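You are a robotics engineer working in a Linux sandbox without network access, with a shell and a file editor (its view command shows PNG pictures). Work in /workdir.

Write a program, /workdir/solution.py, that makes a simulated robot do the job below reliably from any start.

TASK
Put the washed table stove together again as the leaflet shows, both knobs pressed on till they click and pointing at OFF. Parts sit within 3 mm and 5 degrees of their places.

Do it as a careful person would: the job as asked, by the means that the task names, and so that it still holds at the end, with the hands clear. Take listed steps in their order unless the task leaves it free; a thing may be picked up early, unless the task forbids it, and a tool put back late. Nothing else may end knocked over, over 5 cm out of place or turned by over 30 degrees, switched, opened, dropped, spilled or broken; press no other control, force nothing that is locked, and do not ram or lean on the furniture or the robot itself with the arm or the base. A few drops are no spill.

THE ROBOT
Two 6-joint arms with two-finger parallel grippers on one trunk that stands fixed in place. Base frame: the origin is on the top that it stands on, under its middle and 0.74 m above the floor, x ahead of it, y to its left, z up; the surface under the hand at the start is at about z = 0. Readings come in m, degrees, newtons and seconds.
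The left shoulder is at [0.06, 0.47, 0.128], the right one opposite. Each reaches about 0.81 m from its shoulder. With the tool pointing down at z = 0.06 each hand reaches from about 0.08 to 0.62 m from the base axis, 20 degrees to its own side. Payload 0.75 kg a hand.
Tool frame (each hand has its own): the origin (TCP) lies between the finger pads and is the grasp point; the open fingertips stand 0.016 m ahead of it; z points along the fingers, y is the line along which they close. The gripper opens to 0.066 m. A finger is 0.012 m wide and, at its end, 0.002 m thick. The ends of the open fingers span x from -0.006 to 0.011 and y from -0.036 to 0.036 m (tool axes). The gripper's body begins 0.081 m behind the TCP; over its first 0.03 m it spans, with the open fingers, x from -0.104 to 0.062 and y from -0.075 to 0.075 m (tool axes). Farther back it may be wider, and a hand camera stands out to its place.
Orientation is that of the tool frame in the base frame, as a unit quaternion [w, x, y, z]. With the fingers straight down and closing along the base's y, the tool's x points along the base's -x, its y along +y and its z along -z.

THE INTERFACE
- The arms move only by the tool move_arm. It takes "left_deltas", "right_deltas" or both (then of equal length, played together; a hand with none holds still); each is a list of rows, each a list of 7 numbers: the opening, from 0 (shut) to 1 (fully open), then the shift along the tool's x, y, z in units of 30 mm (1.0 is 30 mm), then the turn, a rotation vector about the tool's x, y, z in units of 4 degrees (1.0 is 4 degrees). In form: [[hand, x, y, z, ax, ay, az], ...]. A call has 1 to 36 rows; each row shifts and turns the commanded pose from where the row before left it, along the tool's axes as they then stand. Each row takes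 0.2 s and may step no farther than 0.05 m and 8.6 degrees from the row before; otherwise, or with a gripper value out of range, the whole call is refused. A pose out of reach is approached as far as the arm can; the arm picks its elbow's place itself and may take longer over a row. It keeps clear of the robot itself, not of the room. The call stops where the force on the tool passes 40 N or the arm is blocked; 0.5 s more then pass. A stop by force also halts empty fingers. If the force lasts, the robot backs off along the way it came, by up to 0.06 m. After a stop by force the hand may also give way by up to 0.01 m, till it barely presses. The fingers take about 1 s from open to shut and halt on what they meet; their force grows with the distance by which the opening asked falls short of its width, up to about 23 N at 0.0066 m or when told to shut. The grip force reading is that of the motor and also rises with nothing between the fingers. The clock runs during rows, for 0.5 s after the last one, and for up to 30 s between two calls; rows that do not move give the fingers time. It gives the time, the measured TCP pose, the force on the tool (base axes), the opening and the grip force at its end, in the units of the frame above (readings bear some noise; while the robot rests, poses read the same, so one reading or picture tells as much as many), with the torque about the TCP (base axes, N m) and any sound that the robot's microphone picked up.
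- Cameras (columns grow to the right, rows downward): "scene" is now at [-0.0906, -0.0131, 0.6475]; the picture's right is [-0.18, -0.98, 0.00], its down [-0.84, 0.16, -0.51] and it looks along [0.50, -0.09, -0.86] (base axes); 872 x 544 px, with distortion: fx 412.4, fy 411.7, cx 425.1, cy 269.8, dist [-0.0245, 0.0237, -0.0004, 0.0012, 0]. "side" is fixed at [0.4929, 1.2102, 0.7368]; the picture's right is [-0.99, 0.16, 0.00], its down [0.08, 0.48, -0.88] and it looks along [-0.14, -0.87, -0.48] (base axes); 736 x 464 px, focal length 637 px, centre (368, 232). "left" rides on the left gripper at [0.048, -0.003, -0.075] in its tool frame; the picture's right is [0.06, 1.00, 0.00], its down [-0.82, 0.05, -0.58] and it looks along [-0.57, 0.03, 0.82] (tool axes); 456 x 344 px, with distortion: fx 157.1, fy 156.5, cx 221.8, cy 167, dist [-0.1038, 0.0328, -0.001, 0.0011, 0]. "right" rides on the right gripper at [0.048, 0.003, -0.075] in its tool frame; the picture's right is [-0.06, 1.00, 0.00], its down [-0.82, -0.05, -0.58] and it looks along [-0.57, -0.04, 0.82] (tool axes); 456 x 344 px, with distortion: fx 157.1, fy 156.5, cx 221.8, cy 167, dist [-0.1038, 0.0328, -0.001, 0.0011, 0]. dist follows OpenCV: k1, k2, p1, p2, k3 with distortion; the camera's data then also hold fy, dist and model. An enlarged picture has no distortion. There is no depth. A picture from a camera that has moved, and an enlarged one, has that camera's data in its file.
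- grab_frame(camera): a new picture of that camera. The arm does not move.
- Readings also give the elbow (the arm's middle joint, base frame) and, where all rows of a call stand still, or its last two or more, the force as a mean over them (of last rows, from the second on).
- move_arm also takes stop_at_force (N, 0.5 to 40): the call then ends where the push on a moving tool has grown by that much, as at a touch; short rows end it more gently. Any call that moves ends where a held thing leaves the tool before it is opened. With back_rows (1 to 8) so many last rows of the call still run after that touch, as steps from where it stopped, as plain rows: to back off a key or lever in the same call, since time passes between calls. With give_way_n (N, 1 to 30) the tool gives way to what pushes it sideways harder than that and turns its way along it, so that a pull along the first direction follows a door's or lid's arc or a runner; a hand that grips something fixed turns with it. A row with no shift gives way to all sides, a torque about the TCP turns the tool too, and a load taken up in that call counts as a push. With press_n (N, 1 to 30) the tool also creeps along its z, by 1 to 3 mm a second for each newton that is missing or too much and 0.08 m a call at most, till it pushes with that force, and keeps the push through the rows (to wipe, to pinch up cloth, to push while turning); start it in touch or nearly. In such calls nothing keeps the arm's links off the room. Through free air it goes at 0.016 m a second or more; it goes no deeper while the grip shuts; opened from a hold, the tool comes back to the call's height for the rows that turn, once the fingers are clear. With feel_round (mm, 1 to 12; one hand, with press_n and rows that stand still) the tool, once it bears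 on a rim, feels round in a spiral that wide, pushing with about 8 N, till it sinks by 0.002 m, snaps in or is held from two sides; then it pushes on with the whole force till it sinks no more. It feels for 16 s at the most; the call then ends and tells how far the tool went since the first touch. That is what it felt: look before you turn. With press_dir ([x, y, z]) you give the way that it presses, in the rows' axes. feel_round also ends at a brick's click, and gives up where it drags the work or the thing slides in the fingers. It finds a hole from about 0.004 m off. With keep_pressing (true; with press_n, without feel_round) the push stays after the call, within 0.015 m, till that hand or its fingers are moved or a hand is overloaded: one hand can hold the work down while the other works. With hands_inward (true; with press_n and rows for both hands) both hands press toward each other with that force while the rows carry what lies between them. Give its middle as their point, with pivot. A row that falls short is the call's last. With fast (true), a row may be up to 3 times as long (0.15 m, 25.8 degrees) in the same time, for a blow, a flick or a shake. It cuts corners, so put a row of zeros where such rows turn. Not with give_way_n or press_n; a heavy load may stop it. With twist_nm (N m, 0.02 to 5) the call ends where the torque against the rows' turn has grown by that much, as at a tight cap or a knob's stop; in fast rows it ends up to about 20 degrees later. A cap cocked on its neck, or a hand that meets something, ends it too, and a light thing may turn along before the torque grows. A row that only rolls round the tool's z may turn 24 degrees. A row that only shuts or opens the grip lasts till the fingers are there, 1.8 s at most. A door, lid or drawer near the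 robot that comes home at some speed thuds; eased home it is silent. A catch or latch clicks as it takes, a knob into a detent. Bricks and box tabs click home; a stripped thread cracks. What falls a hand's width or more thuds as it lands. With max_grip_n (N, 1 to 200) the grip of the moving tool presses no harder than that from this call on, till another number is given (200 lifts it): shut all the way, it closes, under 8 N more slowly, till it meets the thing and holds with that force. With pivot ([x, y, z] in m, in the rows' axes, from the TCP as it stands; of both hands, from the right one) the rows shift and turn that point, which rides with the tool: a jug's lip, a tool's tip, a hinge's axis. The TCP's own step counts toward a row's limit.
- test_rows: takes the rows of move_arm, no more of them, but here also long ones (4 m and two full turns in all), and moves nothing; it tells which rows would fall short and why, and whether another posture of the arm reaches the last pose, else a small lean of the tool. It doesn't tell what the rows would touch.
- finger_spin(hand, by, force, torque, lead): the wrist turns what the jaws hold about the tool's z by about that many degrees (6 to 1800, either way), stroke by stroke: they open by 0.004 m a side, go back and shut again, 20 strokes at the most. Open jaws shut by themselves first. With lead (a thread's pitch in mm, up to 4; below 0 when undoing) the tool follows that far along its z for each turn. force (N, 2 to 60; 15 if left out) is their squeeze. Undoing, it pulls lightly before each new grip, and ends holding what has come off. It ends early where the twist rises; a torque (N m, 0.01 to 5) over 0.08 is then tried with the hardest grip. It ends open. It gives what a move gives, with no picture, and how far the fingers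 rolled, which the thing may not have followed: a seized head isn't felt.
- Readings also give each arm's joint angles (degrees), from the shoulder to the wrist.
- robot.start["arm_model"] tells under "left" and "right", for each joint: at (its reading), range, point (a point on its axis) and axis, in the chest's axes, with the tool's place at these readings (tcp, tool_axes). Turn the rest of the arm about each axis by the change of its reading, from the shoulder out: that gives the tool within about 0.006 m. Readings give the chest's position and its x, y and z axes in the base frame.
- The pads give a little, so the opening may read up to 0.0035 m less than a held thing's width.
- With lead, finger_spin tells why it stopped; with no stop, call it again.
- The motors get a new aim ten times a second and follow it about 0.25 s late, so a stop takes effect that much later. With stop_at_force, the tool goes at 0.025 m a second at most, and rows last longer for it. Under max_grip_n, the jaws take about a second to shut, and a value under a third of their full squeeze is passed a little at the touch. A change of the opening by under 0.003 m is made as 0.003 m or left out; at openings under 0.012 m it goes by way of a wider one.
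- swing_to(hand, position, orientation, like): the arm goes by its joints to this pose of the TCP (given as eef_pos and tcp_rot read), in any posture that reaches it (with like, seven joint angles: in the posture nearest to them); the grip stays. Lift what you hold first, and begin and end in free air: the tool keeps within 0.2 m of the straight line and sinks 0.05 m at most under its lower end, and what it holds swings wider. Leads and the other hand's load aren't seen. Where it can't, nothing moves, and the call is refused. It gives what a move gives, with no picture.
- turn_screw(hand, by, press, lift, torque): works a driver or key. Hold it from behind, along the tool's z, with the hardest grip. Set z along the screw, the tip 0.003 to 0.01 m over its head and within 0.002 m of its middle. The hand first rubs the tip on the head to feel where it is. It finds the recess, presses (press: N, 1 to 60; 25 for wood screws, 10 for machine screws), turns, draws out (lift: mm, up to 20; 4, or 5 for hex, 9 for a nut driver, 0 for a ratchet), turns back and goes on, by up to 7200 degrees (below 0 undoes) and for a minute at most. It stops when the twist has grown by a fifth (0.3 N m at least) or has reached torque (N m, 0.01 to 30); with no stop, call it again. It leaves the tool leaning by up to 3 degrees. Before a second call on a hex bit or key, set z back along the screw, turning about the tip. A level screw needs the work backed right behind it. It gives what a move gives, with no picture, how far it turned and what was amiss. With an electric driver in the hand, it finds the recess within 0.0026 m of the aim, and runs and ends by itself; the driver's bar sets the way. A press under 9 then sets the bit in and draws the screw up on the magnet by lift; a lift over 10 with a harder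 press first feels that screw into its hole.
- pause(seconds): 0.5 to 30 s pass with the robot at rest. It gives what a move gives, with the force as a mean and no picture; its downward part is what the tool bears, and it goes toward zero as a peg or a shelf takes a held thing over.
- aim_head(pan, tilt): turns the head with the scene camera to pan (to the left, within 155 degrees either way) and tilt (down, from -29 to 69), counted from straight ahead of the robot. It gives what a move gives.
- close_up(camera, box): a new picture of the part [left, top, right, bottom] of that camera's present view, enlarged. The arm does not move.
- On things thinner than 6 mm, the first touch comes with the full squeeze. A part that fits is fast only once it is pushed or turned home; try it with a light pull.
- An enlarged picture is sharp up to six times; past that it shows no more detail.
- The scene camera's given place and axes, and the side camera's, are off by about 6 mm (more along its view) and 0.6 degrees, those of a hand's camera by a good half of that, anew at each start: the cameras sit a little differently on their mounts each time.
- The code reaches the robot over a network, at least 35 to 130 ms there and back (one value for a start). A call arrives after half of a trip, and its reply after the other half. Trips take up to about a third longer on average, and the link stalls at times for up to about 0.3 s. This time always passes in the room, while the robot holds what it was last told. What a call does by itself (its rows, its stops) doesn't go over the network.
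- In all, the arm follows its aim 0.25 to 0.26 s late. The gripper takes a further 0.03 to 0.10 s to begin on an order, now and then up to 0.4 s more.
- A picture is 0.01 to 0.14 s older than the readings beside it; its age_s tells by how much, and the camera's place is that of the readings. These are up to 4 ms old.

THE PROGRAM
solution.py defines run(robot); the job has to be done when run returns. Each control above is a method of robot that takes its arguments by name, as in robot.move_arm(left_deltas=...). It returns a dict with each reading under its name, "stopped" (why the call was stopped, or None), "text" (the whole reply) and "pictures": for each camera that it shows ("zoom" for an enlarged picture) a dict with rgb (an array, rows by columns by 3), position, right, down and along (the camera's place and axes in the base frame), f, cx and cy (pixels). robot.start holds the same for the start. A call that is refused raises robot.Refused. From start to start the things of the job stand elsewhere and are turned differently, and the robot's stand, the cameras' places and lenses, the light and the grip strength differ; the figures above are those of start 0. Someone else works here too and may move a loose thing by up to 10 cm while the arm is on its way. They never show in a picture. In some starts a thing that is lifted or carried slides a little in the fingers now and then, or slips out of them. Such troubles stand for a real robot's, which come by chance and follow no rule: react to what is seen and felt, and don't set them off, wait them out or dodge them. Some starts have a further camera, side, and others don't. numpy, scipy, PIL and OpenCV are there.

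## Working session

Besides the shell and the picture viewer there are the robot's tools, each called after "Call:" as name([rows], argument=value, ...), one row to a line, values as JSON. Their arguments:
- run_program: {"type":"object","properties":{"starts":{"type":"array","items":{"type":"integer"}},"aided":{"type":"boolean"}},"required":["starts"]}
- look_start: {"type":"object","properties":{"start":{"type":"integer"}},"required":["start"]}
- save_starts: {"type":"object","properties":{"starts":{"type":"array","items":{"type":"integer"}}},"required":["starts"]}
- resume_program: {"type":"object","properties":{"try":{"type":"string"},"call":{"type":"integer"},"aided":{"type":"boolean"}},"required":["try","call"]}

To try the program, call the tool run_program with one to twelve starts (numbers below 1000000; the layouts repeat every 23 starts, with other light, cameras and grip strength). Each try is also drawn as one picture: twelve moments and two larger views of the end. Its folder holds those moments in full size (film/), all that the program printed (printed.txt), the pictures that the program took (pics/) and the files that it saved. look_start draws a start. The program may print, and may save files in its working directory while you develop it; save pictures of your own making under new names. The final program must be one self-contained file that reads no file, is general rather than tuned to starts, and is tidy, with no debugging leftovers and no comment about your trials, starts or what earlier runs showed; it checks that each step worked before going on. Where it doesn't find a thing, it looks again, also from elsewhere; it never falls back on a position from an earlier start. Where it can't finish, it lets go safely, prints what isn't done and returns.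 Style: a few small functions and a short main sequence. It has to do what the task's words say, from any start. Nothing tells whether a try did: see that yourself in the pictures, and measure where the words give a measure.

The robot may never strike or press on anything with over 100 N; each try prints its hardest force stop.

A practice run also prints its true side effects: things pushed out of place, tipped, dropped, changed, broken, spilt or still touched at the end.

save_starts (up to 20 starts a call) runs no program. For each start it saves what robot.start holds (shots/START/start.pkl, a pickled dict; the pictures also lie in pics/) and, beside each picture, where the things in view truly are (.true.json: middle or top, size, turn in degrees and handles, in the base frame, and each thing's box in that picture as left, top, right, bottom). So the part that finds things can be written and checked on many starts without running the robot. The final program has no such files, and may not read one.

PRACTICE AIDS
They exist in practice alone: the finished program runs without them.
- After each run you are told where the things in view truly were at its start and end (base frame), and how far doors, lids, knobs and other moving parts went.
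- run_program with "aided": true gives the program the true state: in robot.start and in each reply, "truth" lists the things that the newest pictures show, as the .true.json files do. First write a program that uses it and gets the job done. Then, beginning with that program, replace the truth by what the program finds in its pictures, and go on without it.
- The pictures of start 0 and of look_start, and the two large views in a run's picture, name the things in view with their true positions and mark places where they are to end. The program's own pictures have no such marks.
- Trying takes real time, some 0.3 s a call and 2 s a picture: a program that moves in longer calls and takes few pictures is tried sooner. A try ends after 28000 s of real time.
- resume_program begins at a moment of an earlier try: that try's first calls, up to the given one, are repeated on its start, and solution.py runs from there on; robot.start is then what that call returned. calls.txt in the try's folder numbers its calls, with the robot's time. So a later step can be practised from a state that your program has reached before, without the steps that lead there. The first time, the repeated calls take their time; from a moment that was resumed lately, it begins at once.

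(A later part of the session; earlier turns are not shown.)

```bash
cd /workdir && ls runs | tail -20 && for s in 29 30 31 32; do echo "#### $s"; grep -v '^$' runs/015_start$s/printed.txt | grep -E "====|rest|Looking|Stopped|!!|SURVEY|Error|END|Trouble|Traceback" | cut -c1-220 | head -70; done
```

```text
012_start0
012_start11
012_start14
012_start18
012_start5
012_start6
012_start7
012_start9
013_start17
013_start3
014_start23
014_start24
014_start25
014_start26
014_start27
014_start28
015_start29
015_start30
015_start31
015_start32
#### 29
[106] SURVEY missing [] corner [ 775.0 -785.0] cpu 41
[122] ==== drip dish right cost 1.8 grasp 1 seat 0 from [ 230.0 -466.0   -0.0] cpu 0.5
[151] rest [ 1.3 -0.6 -0.3 -0.2 -0.3  0.0]
[153] ==== drip dish right cost 1.9 grasp 0 seat 1 from [325.0  10.0  -0.0] cpu 0.1
[182] rest [-0.4 -0.1  0.1  0.2  0.0 -0.0]
[184] ==== large burner crown right cost 2.1 grasp 2 seat 0 from [ 147.0  188.0    0.0] cpu 0.4
[211] rest [-0.8  0.2 -0.0  0.2 -0.0  0.0]
[213] ==== small burner crown right cost 0.3 grasp 0 seat 0 from [ 283.0 -636.0   -0.0] cpu 0.4
[240] rest [-1.1  0.5 -0.1 -0.1 -0.1 -0.0]
[242] ==== large flame cap left cost 7.6 grasp 1 seat None from [ 624.0  283.0    0.0] cpu 1.7
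[264] ==== large flame cap right cost 1.3 grasp 0 seat 0 from [ 240.0    0.0    0.0] cpu 0.5
[290] rest [ 0.3  0.1  0.2  0.2  0.1 -0.0]
[292] ==== small flame cap right cost 1.5 grasp 1 seat 0 from [ 609.0 -572.0    0.0] cpu 0.3
[318] rest [ 0.4 -1.0  0.5 -0.2 -0.5 -0.0]
[320] ==== pan stand right cost 0.5 grasp 0 seat 1 from [ 407.0 -501.0   -0.0] cpu 1.9
[346] rest [ 0.4 -0.6  0.3 -0.0 -0.1 -0.2]
[348] ==== pan stand left cost 6.8 grasp 4 seat None from [603.0 136.0  -0.0] cpu 0.9
[370] ==== pan stand right cost 0.9 grasp 3 seat 0 from [ 240.0   60.0    0.0] cpu 0.1
[396] rest [ 0.8  0.4  0.2  0.0 -0.1  0.1]
[398] ==== knob bezel left cost 1.5 grasp 1 seat 1 from [375.0 161.0  -0.0] cpu 1.7
[428] rest [-0.2 -0.3  0.2  0.2 -0.0 -0.0]
[430] ==== knob bezel right cost 2.2 grasp 4 seat 0 from [ 438.0 -705.0    0.0] cpu 0.4
[474] rest [-0.1  1.4 -0.1 -0.4  0.1  0.0]
[476] ==== stove knob right cost 1.2 grasp 7 seat 0 from [ 509.0 -372.0   -0.0] cpu 0.5
[503] !! ['heard: snap'] None
[507] rest [ 0.4 -1.1 -0.5  1.0  0.2 -0.1]
[509] ==== stove knob left cost 1.6 grasp 1 seat 1 from [ 289.0  209.0    0.0] cpu 0.1
[514] ==== stove knob left cost 0.8 grasp 1 seat 1 from [ 289.0  208.0    1.0] cpu 0.1
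Looking again: the stove knob is not where it was.
[566] SURVEY missing ['stove knob'] corner [ 775.0 -785.0] cpu 8
[578] ==== stove knob left cost 2.6 grasp 1 seat 1 from [ 290.0  209.0    0.0] cpu 0.1
[607] !! ['heard: snap'] None
[611] rest [-7.1  0.7 -1.6 -0.4 -0.4 -0.9]
[613] ==== stove knob right cost 0.5 grasp 6 seat 1 from [ 121.0 -112.0   67.0] cpu 0.1
[623] !! ['heard: pop'] None
[649] !! ['heard: snap'] None
[653] rest [-6.2 -0.2  0.3 -0.1  0.1 -0.5]
[655] ==== stove knob right cost 0.4 grasp 6 seat 1 from [ 120.0 -111.0   69.0] cpu 0.1
[665] !! ['heard: pop'] None
[680] !! ['heard: snap'] None
[684] rest [-6.1 -1.0 -1.7 -1.5  0.3  0.8]
[686] ==== stove knob right cost 0.4 grasp 6 seat 1 from [ 120.0 -110.0   67.0] cpu 0.2
[696] !! ['heard: pop'] None
[711] !! ['heard: snap'] None
[715] rest [-5.4  0.6  0.5 -0.2 -0.0  0.0]
[717] ==== stove knob right cost 0.4 grasp 6 seat 1 from [ 120.0 -112.0   69.0] cpu 0.2
[727] !! ['heard: pop'] None
[742] !! ['heard: snap'] None
[746] rest [-5.3 -0.3 -1.8 -1.3  0.3  0.4]
[748] ==== stove knob right cost 0.4 grasp 6 seat 1 from [ 119.0 -111.0   67.0] cpu 0.1
[758] !! ['heard: pop'] None
Looking again: the stove knob does not go onto its seat.
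[851] SURVEY missing [] corner [ 770.0 -785.0] cpu 11
[851] ==== stove knob right cost 0.2 grasp 6 seat 1 from [201.0   1.0  -0.0] cpu 0.2
Looking again: the stove is not where it was.
[923] SURVEY missing [] corner [ 775.0 -785.0] cpu 10
[923] ==== stove knob right cost 0.2 grasp 6 seat 1 from [202.0   1.0  -0.0] cpu 0.2
Looking again: the stove is not where it was.
[995] SURVEY missing [] corner [ 775.0 -790.0] cpu 9
[995] ==== stove knob right cost 0.2 grasp 6 seat 1 from [203.0  -0.0  -0.0] cpu 0.2
Looking again: the stove knob does not go onto its seat.
Stopped: the stove is not to be seen. Not put on: stove knob
[1066] END real 2114 cpu 143
#### 30
[106] SURVEY missing [] corner [ 725.0 -685.0] cpu 40
[122] ==== drip dish right cost 1.8 grasp 1 seat 1 from [  46.0 -302.0   -1.0] cpu 0.5
[151] rest [-0.9  0.1 -0.2  0.1  0.2  0.0]
[153] ==== drip dish left cost 2.0 grasp 0 seat 0 from [203.0 201.0  -1.0] cpu 0.1
[182] rest [-0.7  0.2 -0.4  0.3  0.2  0.0]
[184] ==== large burner crown left cost 0.6 grasp 1 seat 0 from [ 52.0 223.0  -0.0] cpu 0.4
[211] rest [-0.5 -0.2 -0.4  0.2  0.0  0.0]
[213] ==== small burner crown right cost 0.7 grasp 0 seat 0 from [ 281.0 -333.0   -0.0] cpu 0.4
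[240] rest [ 0.3  0.4 -0.0 -0.1 -0.2  0.0]
[242] ==== large flame cap left cost 2.0 grasp 0 seat 0 from [ 211.0  373.0    0.0] cpu 0.4
[268] rest [-0.6 -0.3 -0.0 -0.1  0.1  0.0]
[270] ==== small flame cap right cost 1.3 grasp 0 seat 0 from [ 310.0 -543.0    0.0] cpu 0.4
[296] rest [-1.6  0.2  0.1 -0.1 -0.4 -0.0]
[298] ==== pan stand right cost 0.5 grasp 0 seat 1 from [ 398.0 -374.0   -1.0] cpu 1.2
[324] rest [ 0.1 -0.8 -0.0  0.1 -0.1  0.0]
[326] ==== pan stand left cost 0.8 grasp 3 seat 0 from [359.0 221.0  -0.0] cpu 0.1
[352] rest [ 0.3 -0.5 -0.0 -0.1  0.1 -0.1]
[354] ==== knob bezel right cost 1.2 grasp 0 seat 1 from [ 533.0 -504.0    0.0] cpu 1.9
Looking again: the knob bezel is not where it was.
Stopped: the stove is not to be seen. Not put on: knob bezel, stove knob
[382] END real 687 cpu 69
#### 31
[106] SURVEY missing [] corner [ 725.0 -640.0] cpu 42
[122] ==== drip dish left cost 1.9 grasp 1 seat 0 from [233.0 243.0  -1.0] cpu 0.6
[132] !! [] stopped in row 7 (left hand): the held thing left the tool; the commanded pose is now the measured one
Looking again: the left arm was held up (stopped in row 7 (left hand): the held thing left the tool; the commanded pose is now the measured one).
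[227] SURVEY missing [] corner [ 725.0 -640.0] cpu 34
[227] ==== drip dish left cost 1.9 grasp 1 seat 0 from [232.0 246.0  -1.0] cpu 0.6
[256] rest [ 1.4 -0.6  1.3  0.1 -0.5 -0.0]
[258] ==== drip dish right cost 2.2 grasp 1 seat 1 from [ 213.0 -367.0   -0.0] cpu 0.2
[287] rest [-0.3  0.1  0.1  0.1 -0.1  0.0]
[289] ==== large burner crown left cost 2.7 grasp 5 seat 0 from [ 199.0  362.0    0.0] cpu 0.4
[316] rest [-0.2  0.9  0.5  0.0  0.1 -0.0]
[319] ==== small burner crown right cost 1.7 grasp 4 seat 0 from [ 231.0 -534.0   -0.0] cpu 0.4
[346] rest [-0.7  0.6 -0.0 -0.1 -0.0 -0.0]
[348] ==== large flame cap left cost 3.3 grasp 2 seat 0 from [ 372.0  332.0    1.0] cpu 0.4
[374] rest [ 1.4 -0.6  0.7 -0.4 -0.4  0.0]
[376] ==== small flame cap right cost 1.5 grasp 1 seat 0 from [ 534.0 -434.0    0.0] cpu 0.4
[402] rest [ 1.3  1.0  0.8 -0.0 -0.5  0.0]
[404] ==== pan stand left cost 0.5 grasp 0 seat 1 from [ 517.0  274.0    0.0] cpu 0.3
[430] rest [ 0.7  0.7  0.4  0.1  0.0  0.1]
[432] ==== pan stand right cost 0.7 grasp 3 seat 0 from [ 385.0 -330.0   -0.0] cpu 0.1
[458] rest [ 1.4  0.2  0.4 -0.0 -0.1  0.1]
[460] ==== knob bezel right cost 1.2 grasp 0 seat 0 from [ 410.0 -470.0   -0.0] cpu 1.5
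[490] rest [ 0.3 -0.1  0.0 -0.1  0.2  0.0]
[492] ==== knob bezel left cost 1.5 grasp 0 seat 1 from [379.0 459.0  -0.0] cpu 0.4
[547] rest [-0.2  0.3 -0.4  0.2  0.2  0.0]
[549] ==== stove knob left cost 1.2 grasp 0 seat 1 from [ 502.0  485.0    1.0] cpu 0.4
[578] !! ['heard: snap'] None
[582] rest [ 0.2  0.7 -0.2 -0.1 -0.2  0.0]
[584] ==== stove knob right cost 2.4 grasp 22 seat 0 from [ 432.0 -552.0   -0.0] cpu 0.1
Looking again: the stove knob does not go onto its seat.
[687] SURVEY missing [] corner [ 725.0 -640.0] cpu 10
[687] ==== stove knob right cost 1.2 grasp 0 seat 0 from [ 122.0 -118.0   -1.0] cpu 0.2
Looking again: the stove knob does not go onto its seat.
[786] SURVEY missing [] corner [ 725.0 -640.0] cpu 9
[786] ==== stove knob right cost 1.3 grasp 0 seat 0 from [122.0   0.0  -0.0] cpu 0.2
[834] !! ['heard: snap'] None
[838] rest [-0.1  0.8  0.2 -0.1  0.2  0.0]
[840] END real 1677 cpu 136
#### 32
[106] SURVEY missing [] corner [ 720.0 -635.0] cpu 41
[122] ==== drip dish right cost 1.8 grasp 0 seat 1 from [  40.0 -280.0   -0.0] cpu 0.6
[151] rest [-0.8 -1.5  0.2  0.0 -0.2 -0.0]
[153] ==== drip dish left cost 2.0 grasp 0 seat 0 from [215.0 283.0  -1.0] cpu 0.1
[182] rest [-0.5 -1.2  0.9 -0.1  0.2 -0.0]
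[184] ==== large burner crown left cost 0.3 grasp 0 seat 0 from [ 43.0 247.0  -0.0] cpu 0.4
[211] rest [ 0.3  0.5 -0.2 -0.1  0.1  0.0]
[213] ==== small burner crown right cost 0.3 grasp 0 seat 0 from [ 255.0 -385.0   -0.0] cpu 0.4
[240] rest [ 0.1  0.4 -0.0 -0.1 -0.1  0.0]
[242] ==== large flame cap left cost 1.3 grasp 0 seat 0 from [ 478.0  451.0    0.0] cpu 0.4
[268] rest [-0.5 -0.7  0.3 -0.0 -0.1  0.0]
[270] ==== small flame cap right cost 1.7 grasp 0 seat 0 from [ 557.0 -414.0    0.0] cpu 0.4
[296] rest [-0.1  0.9  0.3 -0.4  0.0  0.0]
[298] ==== pan stand right cost 0.5 grasp 0 seat 1 from [ 383.0 -347.0   -0.0] cpu 0.3
[324] rest [ 0.0 -0.5  0.3 -0.1 -0.0  0.0]
[326] ==== pan stand left cost 0.7 grasp 3 seat 0 from [403.0 258.0  -0.0] cpu 0.1
[352] rest [ 0.1 -0.7  0.4 -0.0  0.1  0.0]
[354] ==== knob bezel right cost 1.3 grasp 0 seat 1 from [ 443.0 -504.0   -0.0] cpu 1.8
[384] rest [ 0.3 -0.4  0.3  0.1  0.2 -0.0]
[386] ==== knob bezel left cost 1.8 grasp 4 seat 0 from [ 64.0 337.0  -1.0] cpu 0.5
[416] rest [ 0.4 -0.1 -0.2 -0.4 -0.1  0.0]
[418] ==== stove knob right cost 2.0 grasp 4 seat 1 from [ 350.0 -572.0   -1.0] cpu 5.8
[444] !! ['heard: snap'] None
[448] rest [-0.2  0.4  0.2  0.1 -0.1 -0.3]
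[450] ==== stove knob left cost 2.9 grasp 14 seat 0 from [610.0 254.0  -0.0] cpu 0.1
[477] !! ['heard: snap'] None
[481] rest [  -0.4    0.8    0.7    0.1   -0.1 -179.3]
[483] ==== stove knob left cost 2.0 grasp 6 seat 0 from [ 210.0   54.0   70.0] cpu 0.2
[488] ==== stove knob left cost 1.2 grasp 12 seat 0 from [ 209.0   54.0   69.0] cpu 0.2
[498] !! ['heard: pop'] None
[514] !! ['heard: snap'] None
[518] rest [ 0.2  0.4  0.2  0.0 -0.0 -0.0]
[520] END real 1034 cpu 81
```

```bash
cd /workdir && wc -l src/* rec.py trace.py && cat src/90_main* src/70_skills*
```

```text
   96 src/10_geometry.py
  114 src/20_shapes.py
  112 src/25_things.py
  151 src/30_view.py
  181 src/40_arm.py
  132 src/50_bench.py
   80 src/60_plan.py
  159 src/70_skills.py
  135 src/80_survey.py
   60 src/90_main.py
   24 rec.py
   55 trace.py
 1299 total
# ---------------------------------------------------------------- the job

def withdraw(bench):
    """Bring both hands back up and out of the way; what a hand still holds is set down on the table."""
    for arm in bench.arms:
        if arm.load is not None and arm.width < 1 * MM:
            arm.load = None
        if arm.load is None:
            arm.grip(max(arm.opening, arm.width + 12 * MM))
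        if arm.tool[2, 3] < CRUISE + 0.04:
            arm.glide(entry(arm.tool))
        arm.anchor()
        if arm.load is not None:
            put_down(bench, arm, resting_place(bench, arm), arm.width + 14 * MM)
        arm.grip(OPEN)
        bench.park(arm)


def carry_out(bench, move):
    if approach(bench, move):
        pick(bench, move)
        if move.seat is None:
            put_down(bench, move.arm, move.goal, move.grasp.opening)
        else:
            seat(bench, move)
    move.arm.glide(entry(move.arm.tool), 20)
    bench.park(move.arm)


def assemble(bench, kind):
    """Put all parts of a kind on their seats; after a mishap, look at the whole table anew."""
    for _ in range(12):
        try:
            if bench.missing(kind):
                search(bench, kind)
            carry_out(bench, next_move(bench, kind))
        except Trouble as trouble:
            print(f"Looking again: {trouble}.")
            withdraw(bench)
            survey(bench)
        if not bench.open_seats(kind):
            return
    raise Trouble(f"the {kind.name} could not be put on")


def run(robot):
    bench = Bench(robot)
    try:
        withdraw(bench)
        calibrate_head(bench)
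        survey(bench)
        for arm in bench.arms:
            calibrate(bench, arm)
        for kind in KINDS:
            assemble(bench, kind)
        print("The stove is put together.")
    except (Trouble, robot.Refused) as trouble:
        print(f"Stopped: {trouble}. Not put on:", ", ".join(kind.name for kind in KINDS if bench.open_seats(kind)))
        with contextlib.suppress(Trouble, robot.Refused):
            withdraw(bench)
# ---------------------------------------------------------------- measuring with a hand's camera

def recognise(view, kind, pose, spread):
    """Match a part near the pose; a knob may point either way, and a round part's turn does not matter."""
    spread = np.multiply(spread, [1, 1, 1, 1, 1, kind.turns != ROUND])
    spread[5] = min(spread[5], np.degrees(spread[0] * MM / kind.shape.reach))
    return best([fit(view, kind.shape, pose @ turn("z", flip), spread) for flip in (0, 180)[:1 + (kind.turns == 1)]])


def measure(bench, arm, part, pose, near, far):
    """The pose of a part that is expected at the given one, or None; near and far are two degrees of doubt."""
    shape = part.kind.shape
    view = arm.look(surround(pose, shape.reach + (far[0] * 1.5 + 3) * MM, shape.high[2]), bench.screens(part))
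    close, wide = (recognise(view, part.kind, pose, spread) for spread in (near, far))
    match = wide if wide.share > close.share + 0.08 else close
    return match.pose if match.share > 0.4 else None


def measure_stove(bench, view, side, lean):
    """The stove's pose in this view; the known one if too little of it is in sight."""
    view.screens = [screen for screen in view.screens if screen[0] is not BODY]
    if len(view.outline(STOVE, bench.stove)[0]) < 40:
        return bench.stove
    match = fit(view, STOVE, bench.stove, (side, side, side / 2, lean, lean, lean))
    if match.share < 0.3:
        raise Trouble("the stove is not where it was")
    return match.pose


def calibrate(bench, arm):
    """Learn the arm's true pose from a few views of the stove."""
    arm.find_fingers()
    way = bench.stove[:2, 3] - arm.shoulder[:2]
    bearing = np.degrees(np.arctan2(way[1], way[0]))
    for reach, z, roll, lean in ((0.40, 0.21, 0, 0), (0.48, 0.18, 70, 0), (0.50, 0.19, -50, 15)):
        place = arm.shoulder[:2] + unit(way) * min(reach, norm(way) - 0.02)
        bench.travel(arm, down(*place, z, bearing, lean) @ turn("z", roll))
        view = arm.look(carry(bench.stove, STOVE.edges[::20, :3]))
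        doubt = (8, 2.5) if not arm.sightings else (3, 1)
        for _ in range(2):
            view.pose = bench.stove @ inv(measure_stove(bench, view, *doubt)) @ view.pose
            view.screens = [(fingers(arm.width), view.pose @ inv(arm.mount))]
        arm.calibrate(view.pose)
    bench.park(arm)


# ---------------------------------------------------------------- picking and placing

def approach(bench, move):
    """Bring the open fingers up to the part; tells whether it lies as the move was planned."""
    arm, part, planned = move.arm, move.part, move.part.pose
    arm.grip(move.grasp.opening)
    bench.travel(arm, entry(planned @ move.take))
    for near, far, distance in (((3, 3, 1, 0.5, 0.5, 4), (10, 10, 1.5, 1, 1, 12), 22),
                                ((1, 1, 0.7, 0.3, 0.3, 2), (3, 3, 2, 2, 2, 4), 9)):
        pose = measure(bench, arm, part, part.pose, near, far)
        if pose is None:
            bench.doubts.append((part.kind, planned))
            raise Trouble(f"the {part.kind.name} is not where it was")
        part.pose = pose
        if gap(pose, planned) > 8 or abs(heading(inv(planned) @ pose)) > 8:
            return False
        arm.glide(backed(pose @ move.take, distance), 12)
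    return True


def pick(bench, move):
    arm, part = move.arm, move.part
    tool = part.pose @ move.take
    arm.glide(backed(tool, 3), 5)
    arm.glide(tool, 5, free=False)
    arm.grip(0)
    if abs(arm.width - move.grasp.width) > 4 * MM:
        raise Trouble(f"the fingers missed the {part.kind.name}")
    arm.load, arm.hold = part, inv(arm.tool) @ part.pose
    arm.glide(raised(arm.tool, part.kind.lead + 20))
    check_hold(bench, arm, 1.5)
    arm.glide(entry(tool), 20)


def check_hold(bench, arm, doubt=0.5):
    """Measure how the load sits in the fingers."""
    part = arm.load
    pose = measure(bench, arm, part, arm.tool @ arm.hold, np.multiply([1, 1, 1, 0.5, 0.5, 1], doubt), (3, 3, 3, 4, 4, 4))
    if pose is None:
        raise Trouble(f"the {part.kind.name} is not in the fingers as it was")
    part.pose, arm.hold = pose, inv(arm.tool) @ pose


def line_up(bench, arm, goal):
    """Hold the load just over the goal on the stove, as seen from close by; gives the tool's pose that seats it."""
    part = arm.load
    arm.glide(raised(goal @ inv(arm.hold), part.kind.lead + 18), 12)
    screens = bench.screens(part) + [(part.kind.shape, arm.tool @ arm.hold)]
    goal = measure_stove(bench, arm.look(surround(goal, 0.11, 0), screens), 1.5, 0.3) @ inv(bench.stove) @ goal
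    arm.glide(raised(goal @ inv(arm.hold), part.kind.lead + 8))
    check_hold(bench, arm)
    arm.glide(raised(goal @ inv(arm.hold), part.kind.lead + 2))
    return goal @ inv(arm.hold)


def lower(arm, tool, start, end):
    """Go down from one height over the tool's pose to another; tells whether nothing stood in the way."""
    for height in np.linspace(start, end, int((start - end) / 4) + 2)[1:]:
        arm.glide(raised(tool, height), 2, free=False)
        if (arm.tool - tool)[2, 3] / MM > height + 5:
            return False
    return True


def press(arm, tool):
    """Push harder and harder until the knob snaps on; tells whether it did."""
    for depth in range(3, 45, 3):
        if "snap" in arm.reply["text"] or arm.reply[arm.side + "_ft_force"][2] > 30:
            break
        arm.glide(raised(tool, -depth), 50, free=False)
    return "snap" in arm.reply["text"]


def let_go(arm, opening):
    arm.grip(opening)
    arm.load = None
    arm.glide(backed(arm.tool, HOVER), 8)


def put_down(bench, arm, goal, opening):
    """Set the load down on the table."""
    part = arm.load
    bench.travel(arm, entry(goal @ inv(arm.hold)))
    arm.glide(raised(goal @ inv(arm.hold), 12))
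    lower(arm, goal @ inv(arm.hold), 12, -1)
    part.pose = goal
    let_go(arm, opening)


def seat(bench, move):
    """Put the load on its seat and see whether it sits there."""
    arm, part = move.arm, move.part
    bench.travel(arm, entry(move.goal @ inv(arm.hold)))
    for _ in range(3):
        check_hold(bench, arm)
        tool = line_up(bench, arm, move.goal)
        if lower(arm, tool, part.kind.lead + 2, 0.5 if part.kind.snaps else -2.5):
            if not part.kind.snaps or press(arm, tool):
                break
        arm.glide(raised(tool, part.kind.lead + 18), 5)
    else:
        raise Trouble(f"the {part.kind.name} does not go onto its seat")
    arm.glide(tool, 50, free=False)
    let_go(arm, move.grasp.opening)
    part.pose = measure(bench, arm, part, move.goal, (0.7, 0.7, 0.5, 0.5, 0.5, 2), (4, 4, 3, 4, 4, 6))
    if part.pose is None:
        part.pose = move.goal
        raise Trouble(f"the {part.kind.name} has left its seat")
    note("rest", untwist(inv(move.goal) @ part.pose))
    if np.all(np.abs(untwist(inv(move.goal) @ part.pose)) < (2, 2, 2.5, 4, 4, 4)):
        part.pose, part.seat = move.goal, move.seat
```

```bash
cd /workdir && cat src/10_geometry.py src/20_shapes.py src/25_things.py
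```

```text
"""Put the washed table stove together in the order of its leaflet.

The head camera finds the stove and the parts by their outlines. Each hand learns its true pose
from the stove's sockets, then measures every part before the grasp, in the fingers and on its seat.
Lengths are in metres, angles in degrees; poses are 4 x 4 matrices.
"""
import contextlib
import functools
import itertools
from dataclasses import dataclass

import cv2
import numpy as np
from numpy.linalg import inv, norm
from scipy.ndimage import binary_opening, label
from scipy.optimize import least_squares
from scipy.spatial import ConvexHull, KDTree
from scipy.spatial.transform import Rotation

MM = 0.001
UP = np.array([0.0, 0.0, 1.0])


class Trouble(Exception):
    """A step did not work out; it may be tried again."""


# ---------------------------------------------------------------- poses

def shift(x=0.0, y=0.0, z=0.0):
    pose = np.eye(4)
    pose[:3, 3] = x, y, z
    return pose


def turn(axis, angle):
    i, j = {"x": (1, 2), "y": (2, 0), "z": (0, 1)}[axis]
    c, s = np.cos(np.radians(angle)), np.sin(np.radians(angle))
    pose = np.eye(4)
    pose[i, i], pose[i, j], pose[j, i], pose[j, j] = c, -s, s, c
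    return pose


def twist(vector):
    """The pose(s) of six numbers: a shift in millimetres and a rotation vector in degrees."""
    vector = np.asarray(vector, float)
    pose = np.zeros(vector.shape[:-1] + (4, 4))
    pose[..., :3, :3] = Rotation.from_rotvec(vector[..., 3:], degrees=True).as_matrix()
    pose[..., :3, 3], pose[..., 3, 3] = vector[..., :3] * MM, 1
    return pose


def untwist(pose):
    angles = Rotation.from_matrix(pose[..., :3, :3]).as_rotvec(degrees=True)
    return np.concatenate([pose[..., :3, 3] / MM, angles], -1)


def carry(pose, points):
    return points @ np.swapaxes(pose[..., :3, :3], -1, -2) + pose[..., None, :3, 3]


def unit(vectors):
    return vectors / (norm(vectors, axis=-1, keepdims=True) + 1e-12)


def heading(pose):
    return np.degrees(np.arctan2(pose[1, 0], pose[0, 0]))


def tilt(pose):
    return np.degrees(np.arccos(np.clip(pose[2, 2], -1, 1)))


def level(pose, z):
    return shift(pose[0, 3], pose[1, 3], z) @ turn("z", heading(pose))


def wrap(angle, period=360):
    return (angle + period / 2) % period - period / 2


def gap(a, b):
    """How far apart two poses are on the table's plan, in millimetres."""
    return norm((a - b)[:2, 3]) / MM


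def surround(pose, radius, height):
    """Points round an upright cylinder that stands at the pose."""
    angles = np.linspace(0, 2 * np.pi, 12, endpoint=False)
    return carry(pose, np.array([(radius * np.cos(a), radius * np.sin(a), z) for a in angles for z in (0, height)]))


def grid(*axes):
    return np.stack(np.meshgrid(*axes, indexing="ij"), -1).reshape(-1, len(axes))


# ---------------------------------------------------------------- shapes

DARK, ANY, BRIGHT = 1, 0, -1


def edge_rows(points, along, face_a, face_b, radius, tone):
    """Samples of an edge between two faces that is rounded by radius, one row each."""
    vectors = np.broadcast_arrays(points, along, face_a, face_b)
    return np.column_stack([*vectors, np.tile([radius, tone], (len(points), 1))])


def straight_edges(centre, half, radius, tone, axes):
    rows, eye = [], np.eye(3)
    for k, a, b in itertools.product(axes, (-1, 1), (-1, 1)):
        count = int(np.ceil(2 * half[k] / min(3 * MM, half.max() / 5)))
        steps = (np.arange(count) + 0.5) / max(count, 1) * 2 - 1
        face_a, face_b = a * eye[k - 1], b * eye[k - 2]
        points = centre + (face_a + face_b) * (half - radius) + np.outer(steps, eye[k] * half)
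        rows.append(edge_rows(points, eye[k], face_a, face_b, radius, tone))
    return np.vstack(rows)


def block(centre, size, tone=ANY, radius=0.0):
    """A box with rounded edges (in millimetres): its edges and its distance function."""
    centre, half, radius = np.multiply(centre, MM), np.multiply(size, MM / 2), radius * MM

    def distance(points):
        out = np.abs(points - centre) - half + radius
        return norm(np.maximum(out, 0), axis=-1) + np.minimum(out.max(-1), 0) - radius

    return straight_edges(centre, half, radius, tone, [k for k in range(3) if size[k] > 2]), distance


def hull(corners, tone=ANY):
    """The convex body with these corners (in millimetres)."""
    solid, rows = ConvexHull(np.multiply(corners, MM)), []
    normals, limits = solid.equations[:, :3], solid.equations[:, 3]
    for (face, corner), other in np.ndenumerate(solid.neighbors):
        if face < other and normals[face] @ normals[other] < 0.999:
            a, b = solid.points[np.delete(solid.simplices[face], corner)]
            points = np.linspace(a, b, int(norm(b - a) / (2 * MM)) + 3)[1:-1]
            rows.append(edge_rows(points, unit(b - a), normals[face], normals[other], 0, tone))
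    return np.vstack(rows), lambda points: (points @ normals.T + limits).max(-1)


def lathe(section, at=(0, 0, 0), tone=ANY, radius=0.0):
    """A turned body with a convex section of (r, z) corners, anticlockwise, in millimetres."""
    section, at, radius = np.multiply(section, MM), np.multiply(at, MM), radius * MM
    sides = np.roll(section, -1, 0) - section
    normals = unit(sides[:, ::-1] * [1, -1])
    rows = []
    for corner, side, a, b in zip(section, sides, np.roll(normals, 1, 0), normals):
        if corner[0] > 0:
            core = corner - radius * (a + b) / (1 + a @ b)
            angles = np.linspace(0, 2 * np.pi, int(20 + corner[0] / MM * 1.2), endpoint=False)
            out = np.column_stack([np.cos(angles), np.sin(angles), 0 * angles])
            rows.append(edge_rows(at + out * core[0] + UP * core[1], np.cross(UP, out),
                                  out * a[0] + UP * a[1], out * b[0] + UP * b[1], radius, tone))
        if b[0] > 0.999 and side[1] > 5 * MM:
            half = np.array([corner[0], corner[0], side[1] / 2 - radius])
            rows.append(straight_edges(at + UP * (corner[1] + side[1] / 2), half, corner[0], tone, [2]))
    walls = (section[:, 0] > 0) | (sides[:, 0] != 0)
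    normals, limits = normals[walls], (normals * section).sum(1)[walls]

    def distance(points):
        local = points - at
        flat = np.stack([np.hypot(local[..., 0], local[..., 1]), local[..., 2]], -1)
        return (flat @ normals.T - limits).max(-1) + 0.3 * radius

    return np.vstack(rows), distance


def tube(inner, outer, low, high, at=(0, 0, 0), tone=ANY, radius=0.0):
    return lathe([(inner, low), (outer, low), (outer, high), (inner, high)], at, tone, radius)


class Shape:
    """A rigid thing made of pieces; its origin is the middle of its foot."""

    def __init__(self, *pieces):
        self.edges = np.vstack([edges for edges, _ in pieces])
        self.solids = [distance for _, distance in pieces]
        self.reach = (norm(self.edges[:, :2], axis=1) + self.edges[:, 12]).max()
        self.low = (self.edges[:, :3] - self.edges[:, 12:13]).min(0)
        self.high = (self.edges[:, :3] + self.edges[:, 12:13]).max(0)

    def distance(self, points, far):
        """How far the points are from it; far stands for any greater distance."""
        near = ((points > self.low - far) & (points < self.high + far)).all(-1)
        distances = np.full(near.shape, far)
        if near.any():
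            distances[near] = np.min([solid(points[near]) for solid in self.solids], axis=0)
        return np.minimum(distances, far)

    def hides(self, points, eye, margin=-0.25 * MM):
        """Which of the points it hides from the eye."""
        steps = np.r_[0.7, 1.5:12:1.5, 12:min(norm(eye - points, axis=1).max(initial=0) / MM, 300):2.5] * MM
        rays = points[:, None] + steps[:, None] * unit(eye - points)[:, None]
        return (self.distance(rays, 2 * MM)[:, 3 * (margin > 0):] < margin).any(1)

    def outline(self, eye):
        """The edges seen from the eye: points, directions along and out of them, and tones."""
        core, along, a, b, radius, tone = np.split(self.edges, [3, 6, 9, 12, 13], axis=1)
        sight = eye - core
        front_a, front_b = (a * sight).sum(1) > 0, (b * sight).sum(1) > 0
        out = unit(np.cross(along, sight))
        out *= np.where((out * (a + b)).sum(1, keepdims=True) > 0, 1, -1)
        crease = front_a & front_b & (radius[:, 0] == 0) & (tone[:, 0] == ANY)
        seen = np.flatnonzero((front_a != front_b) | crease)
        points = core + out * radius
        seen = seen[~self.hides(points[seen], eye)]
        return points[seen], along[seen], out[seen], tone[seen, 0]


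TOP = 60
BURNERS = [(-93, 43, TOP), (93, 43, TOP)]
SPINDLES = [(-93, -85, TOP), (93, -85, TOP)]
LEGS = list(itertools.product((-66, 66), repeat=2))
FINGER = [[(16, -1.85, 8.15, 0.2, 2.3), (-34, -19.5, 18.5, 5.2, 22.4)],
          [(-30, -17, 17, 5, 21), (-45, -23, 24, 6.5, 30), (-81, -34, 24, 10, 42)]]


@functools.cache
def fingers(width):
    """The two fingers in the tool's axes, from sections of (z, x from, x to, y from, y to)."""
    return Shape(*[hull([(x, side * (width / MM / 2 + y), z) for z, *spans in sections
                         for x in spans[:2] for y in spans[2:]], DARK)
                   for side in (-1, 1) for sections in FINGER])


def stove_shape():
    pieces = []
    for (x, y, z), stub, spindle in zip(BURNERS, (21, 15), SPINDLES):
        pieces += [tube(5, 8.8, 0, 4.5, (x + dx, y + dy, z), DARK) for dx, dy in LEGS]
        pieces += [tube(0, 24.8, 0, 4.8, (x, y, z), DARK, 1.5), tube(0, stub, 4.8, 18.1, (x, y, z), DARK, 2.5),
                   tube(0, stub - 4, 18.1, 18.2, (x, y, z), DARK),
                   tube(0, 10, 0, 9, spindle, DARK, 2), tube(0, 3, 9, 20.3, spindle, ANY, 1.5)]
    return Shape(*pieces)


def stand_shape():
    pieces = [tube(0, 3.8, 0, 16, (x, y, 0), DARK, 1) for x, y in LEGS]
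    for axis, side in itertools.product((1, -1), repeat=2):
        for out, z, size in ((66, 19.6, (6.8, 139, 7.6)), (66, 32, (6.8, 6.8, 18)), (46, 44.3, (47, 6.8, 6.8))):
            pieces.append(block((*(side * out, 0)[::axis], z), (*size[:2][::axis], size[2]), DARK, 1))
    return Shape(*pieces)


def crown_shape(r):
    return Shape(lathe([(0, 0), (r - 2.3, 0), (r, 17.6), (0, 17.6)]),
                 lathe([(0, 17.4), (r - 6.1, 17.7), (0, 17.8)], tone=DARK),
                 lathe([(0, 15), (r - 8, 21), (0, 22)], tone=BRIGHT))


def cap_shape(r):
    return Shape(lathe([(0, 0), (r, 0), (r, 7.6), (r / 2, 9.4), (0, 10)], tone=DARK, radius=1))


STOVE = stove_shape()
BODY = Shape(block((0, 5, 33.5), (380, 260, 52), BRIGHT, 8))
LEAFLET = Shape(hull([(x, y, z) for x in (-210, 210) for y, z in ((-96, 0), (96, 0), (55, 265))]))
DISH = Shape(tube(25.2, 48.8, 0, 3), lathe([(48.8, 3), (48.8, 0.01), (49.5, 0), (56, 14), (52.5, 14)]))
BEZEL = Shape(lathe([(10.5, 0), (23, 0), (22.5, 8.5), (10.5, 8.3)]))
KNOB = Shape(tube(0, 18.1, 0, 11, tone=DARK, radius=0.3), tube(0, 18.04, 11, 11.1),
             block((0, 0, 17.35), (11.3, 34.6, 20.7), DARK, 3), block((0, 8.05, 27.8), (3.24, 13.3, 0.3), BRIGHT))


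# ---------------------------------------------------------------- parts and their grasps

@dataclass(eq=False)
class Grasp:
    """The tool's pose in a part's axes, the part's width there, and how much the planner dislikes it."""
    tool: np.ndarray
    width: float
    opening: float
    cost: float


def pinches(tips, width, spare, yaws=(0,), leans=(0, 15, 28, 38, -15, -28), at=(0, 0), roll=0):
    """Grasps with the fingertips at that height (in millimetres), leaning about the closing line."""
    grasps = []
    for yaw, lean in itertools.product(yaws, leans):
        z = tips + 4 * np.cos(np.radians(lean)) + 5 * abs(np.sin(np.radians(lean)))
        tool = (shift(*np.multiply((*at, z), MM)) @ turn("z", yaw) @ turn("x", roll)
                @ turn("y", 180 - lean) @ shift(x=-3.2 * MM, z=-12 * MM))
        grasps.append(Grasp(tool, width * MM, min((width + spare) * MM, OPEN), (lean / 25) ** 2))
    return grasps


@dataclass(eq=False)
class Kind:
    """A sort of part. It looks alike after so many turns; it slides by lead onto its seats, down to height."""
    name: str
    shape: Shape
    turns: int
    grasps: list
    spots: list
    height: float
    lead: float
    snaps: bool = False

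    def seats(self):
        return [shift(x * MM, y * MM, (z + self.height) * MM) for x, y, z in self.spots]


OPEN, ROUND = 0.066, 24
RIM = [grasp for side in (1, -1) for grasp in pinches(4.5, 3, 11, leans=(0,), at=(0, 52 * side), roll=-22 * side)]
KINDS = [
    Kind("drip dish", DISH, ROUND, RIM, BURNERS, 0, 18),
    Kind("large burner crown", crown_shape(29), ROUND, pinches(9, 56, 20), BURNERS[:1], 10, 9),
    Kind("small burner crown", crown_shape(22), ROUND, pinches(9, 42, 20), BURNERS[1:], 10, 9),
    Kind("large flame cap", cap_shape(30), ROUND, pinches(2, 60, 20), BURNERS[:1], 27, 6),
    Kind("small flame cap", cap_shape(23), ROUND, pinches(2, 46, 20), BURNERS[1:], 27, 6),
    Kind("pan stand", stand_shape(), 4, pinches(36, 7, 20, (0, 180), (0, 15, 28), (29, 0)), BURNERS, 0, 5),
    Kind("knob bezel", BEZEL, ROUND, pinches(2, 46, 20), SPINDLES, 0, 21),
    Kind("stove knob", KNOB, 1, pinches(14, 11, 20, (90, 270)) + pinches(14, 34.5, 20, (0, 180)), SPINDLES, 9, 13, True),
]


@dataclass(eq=False)
class Part:
    kind: Kind
    pose: np.ndarray
    seat: int = None
```

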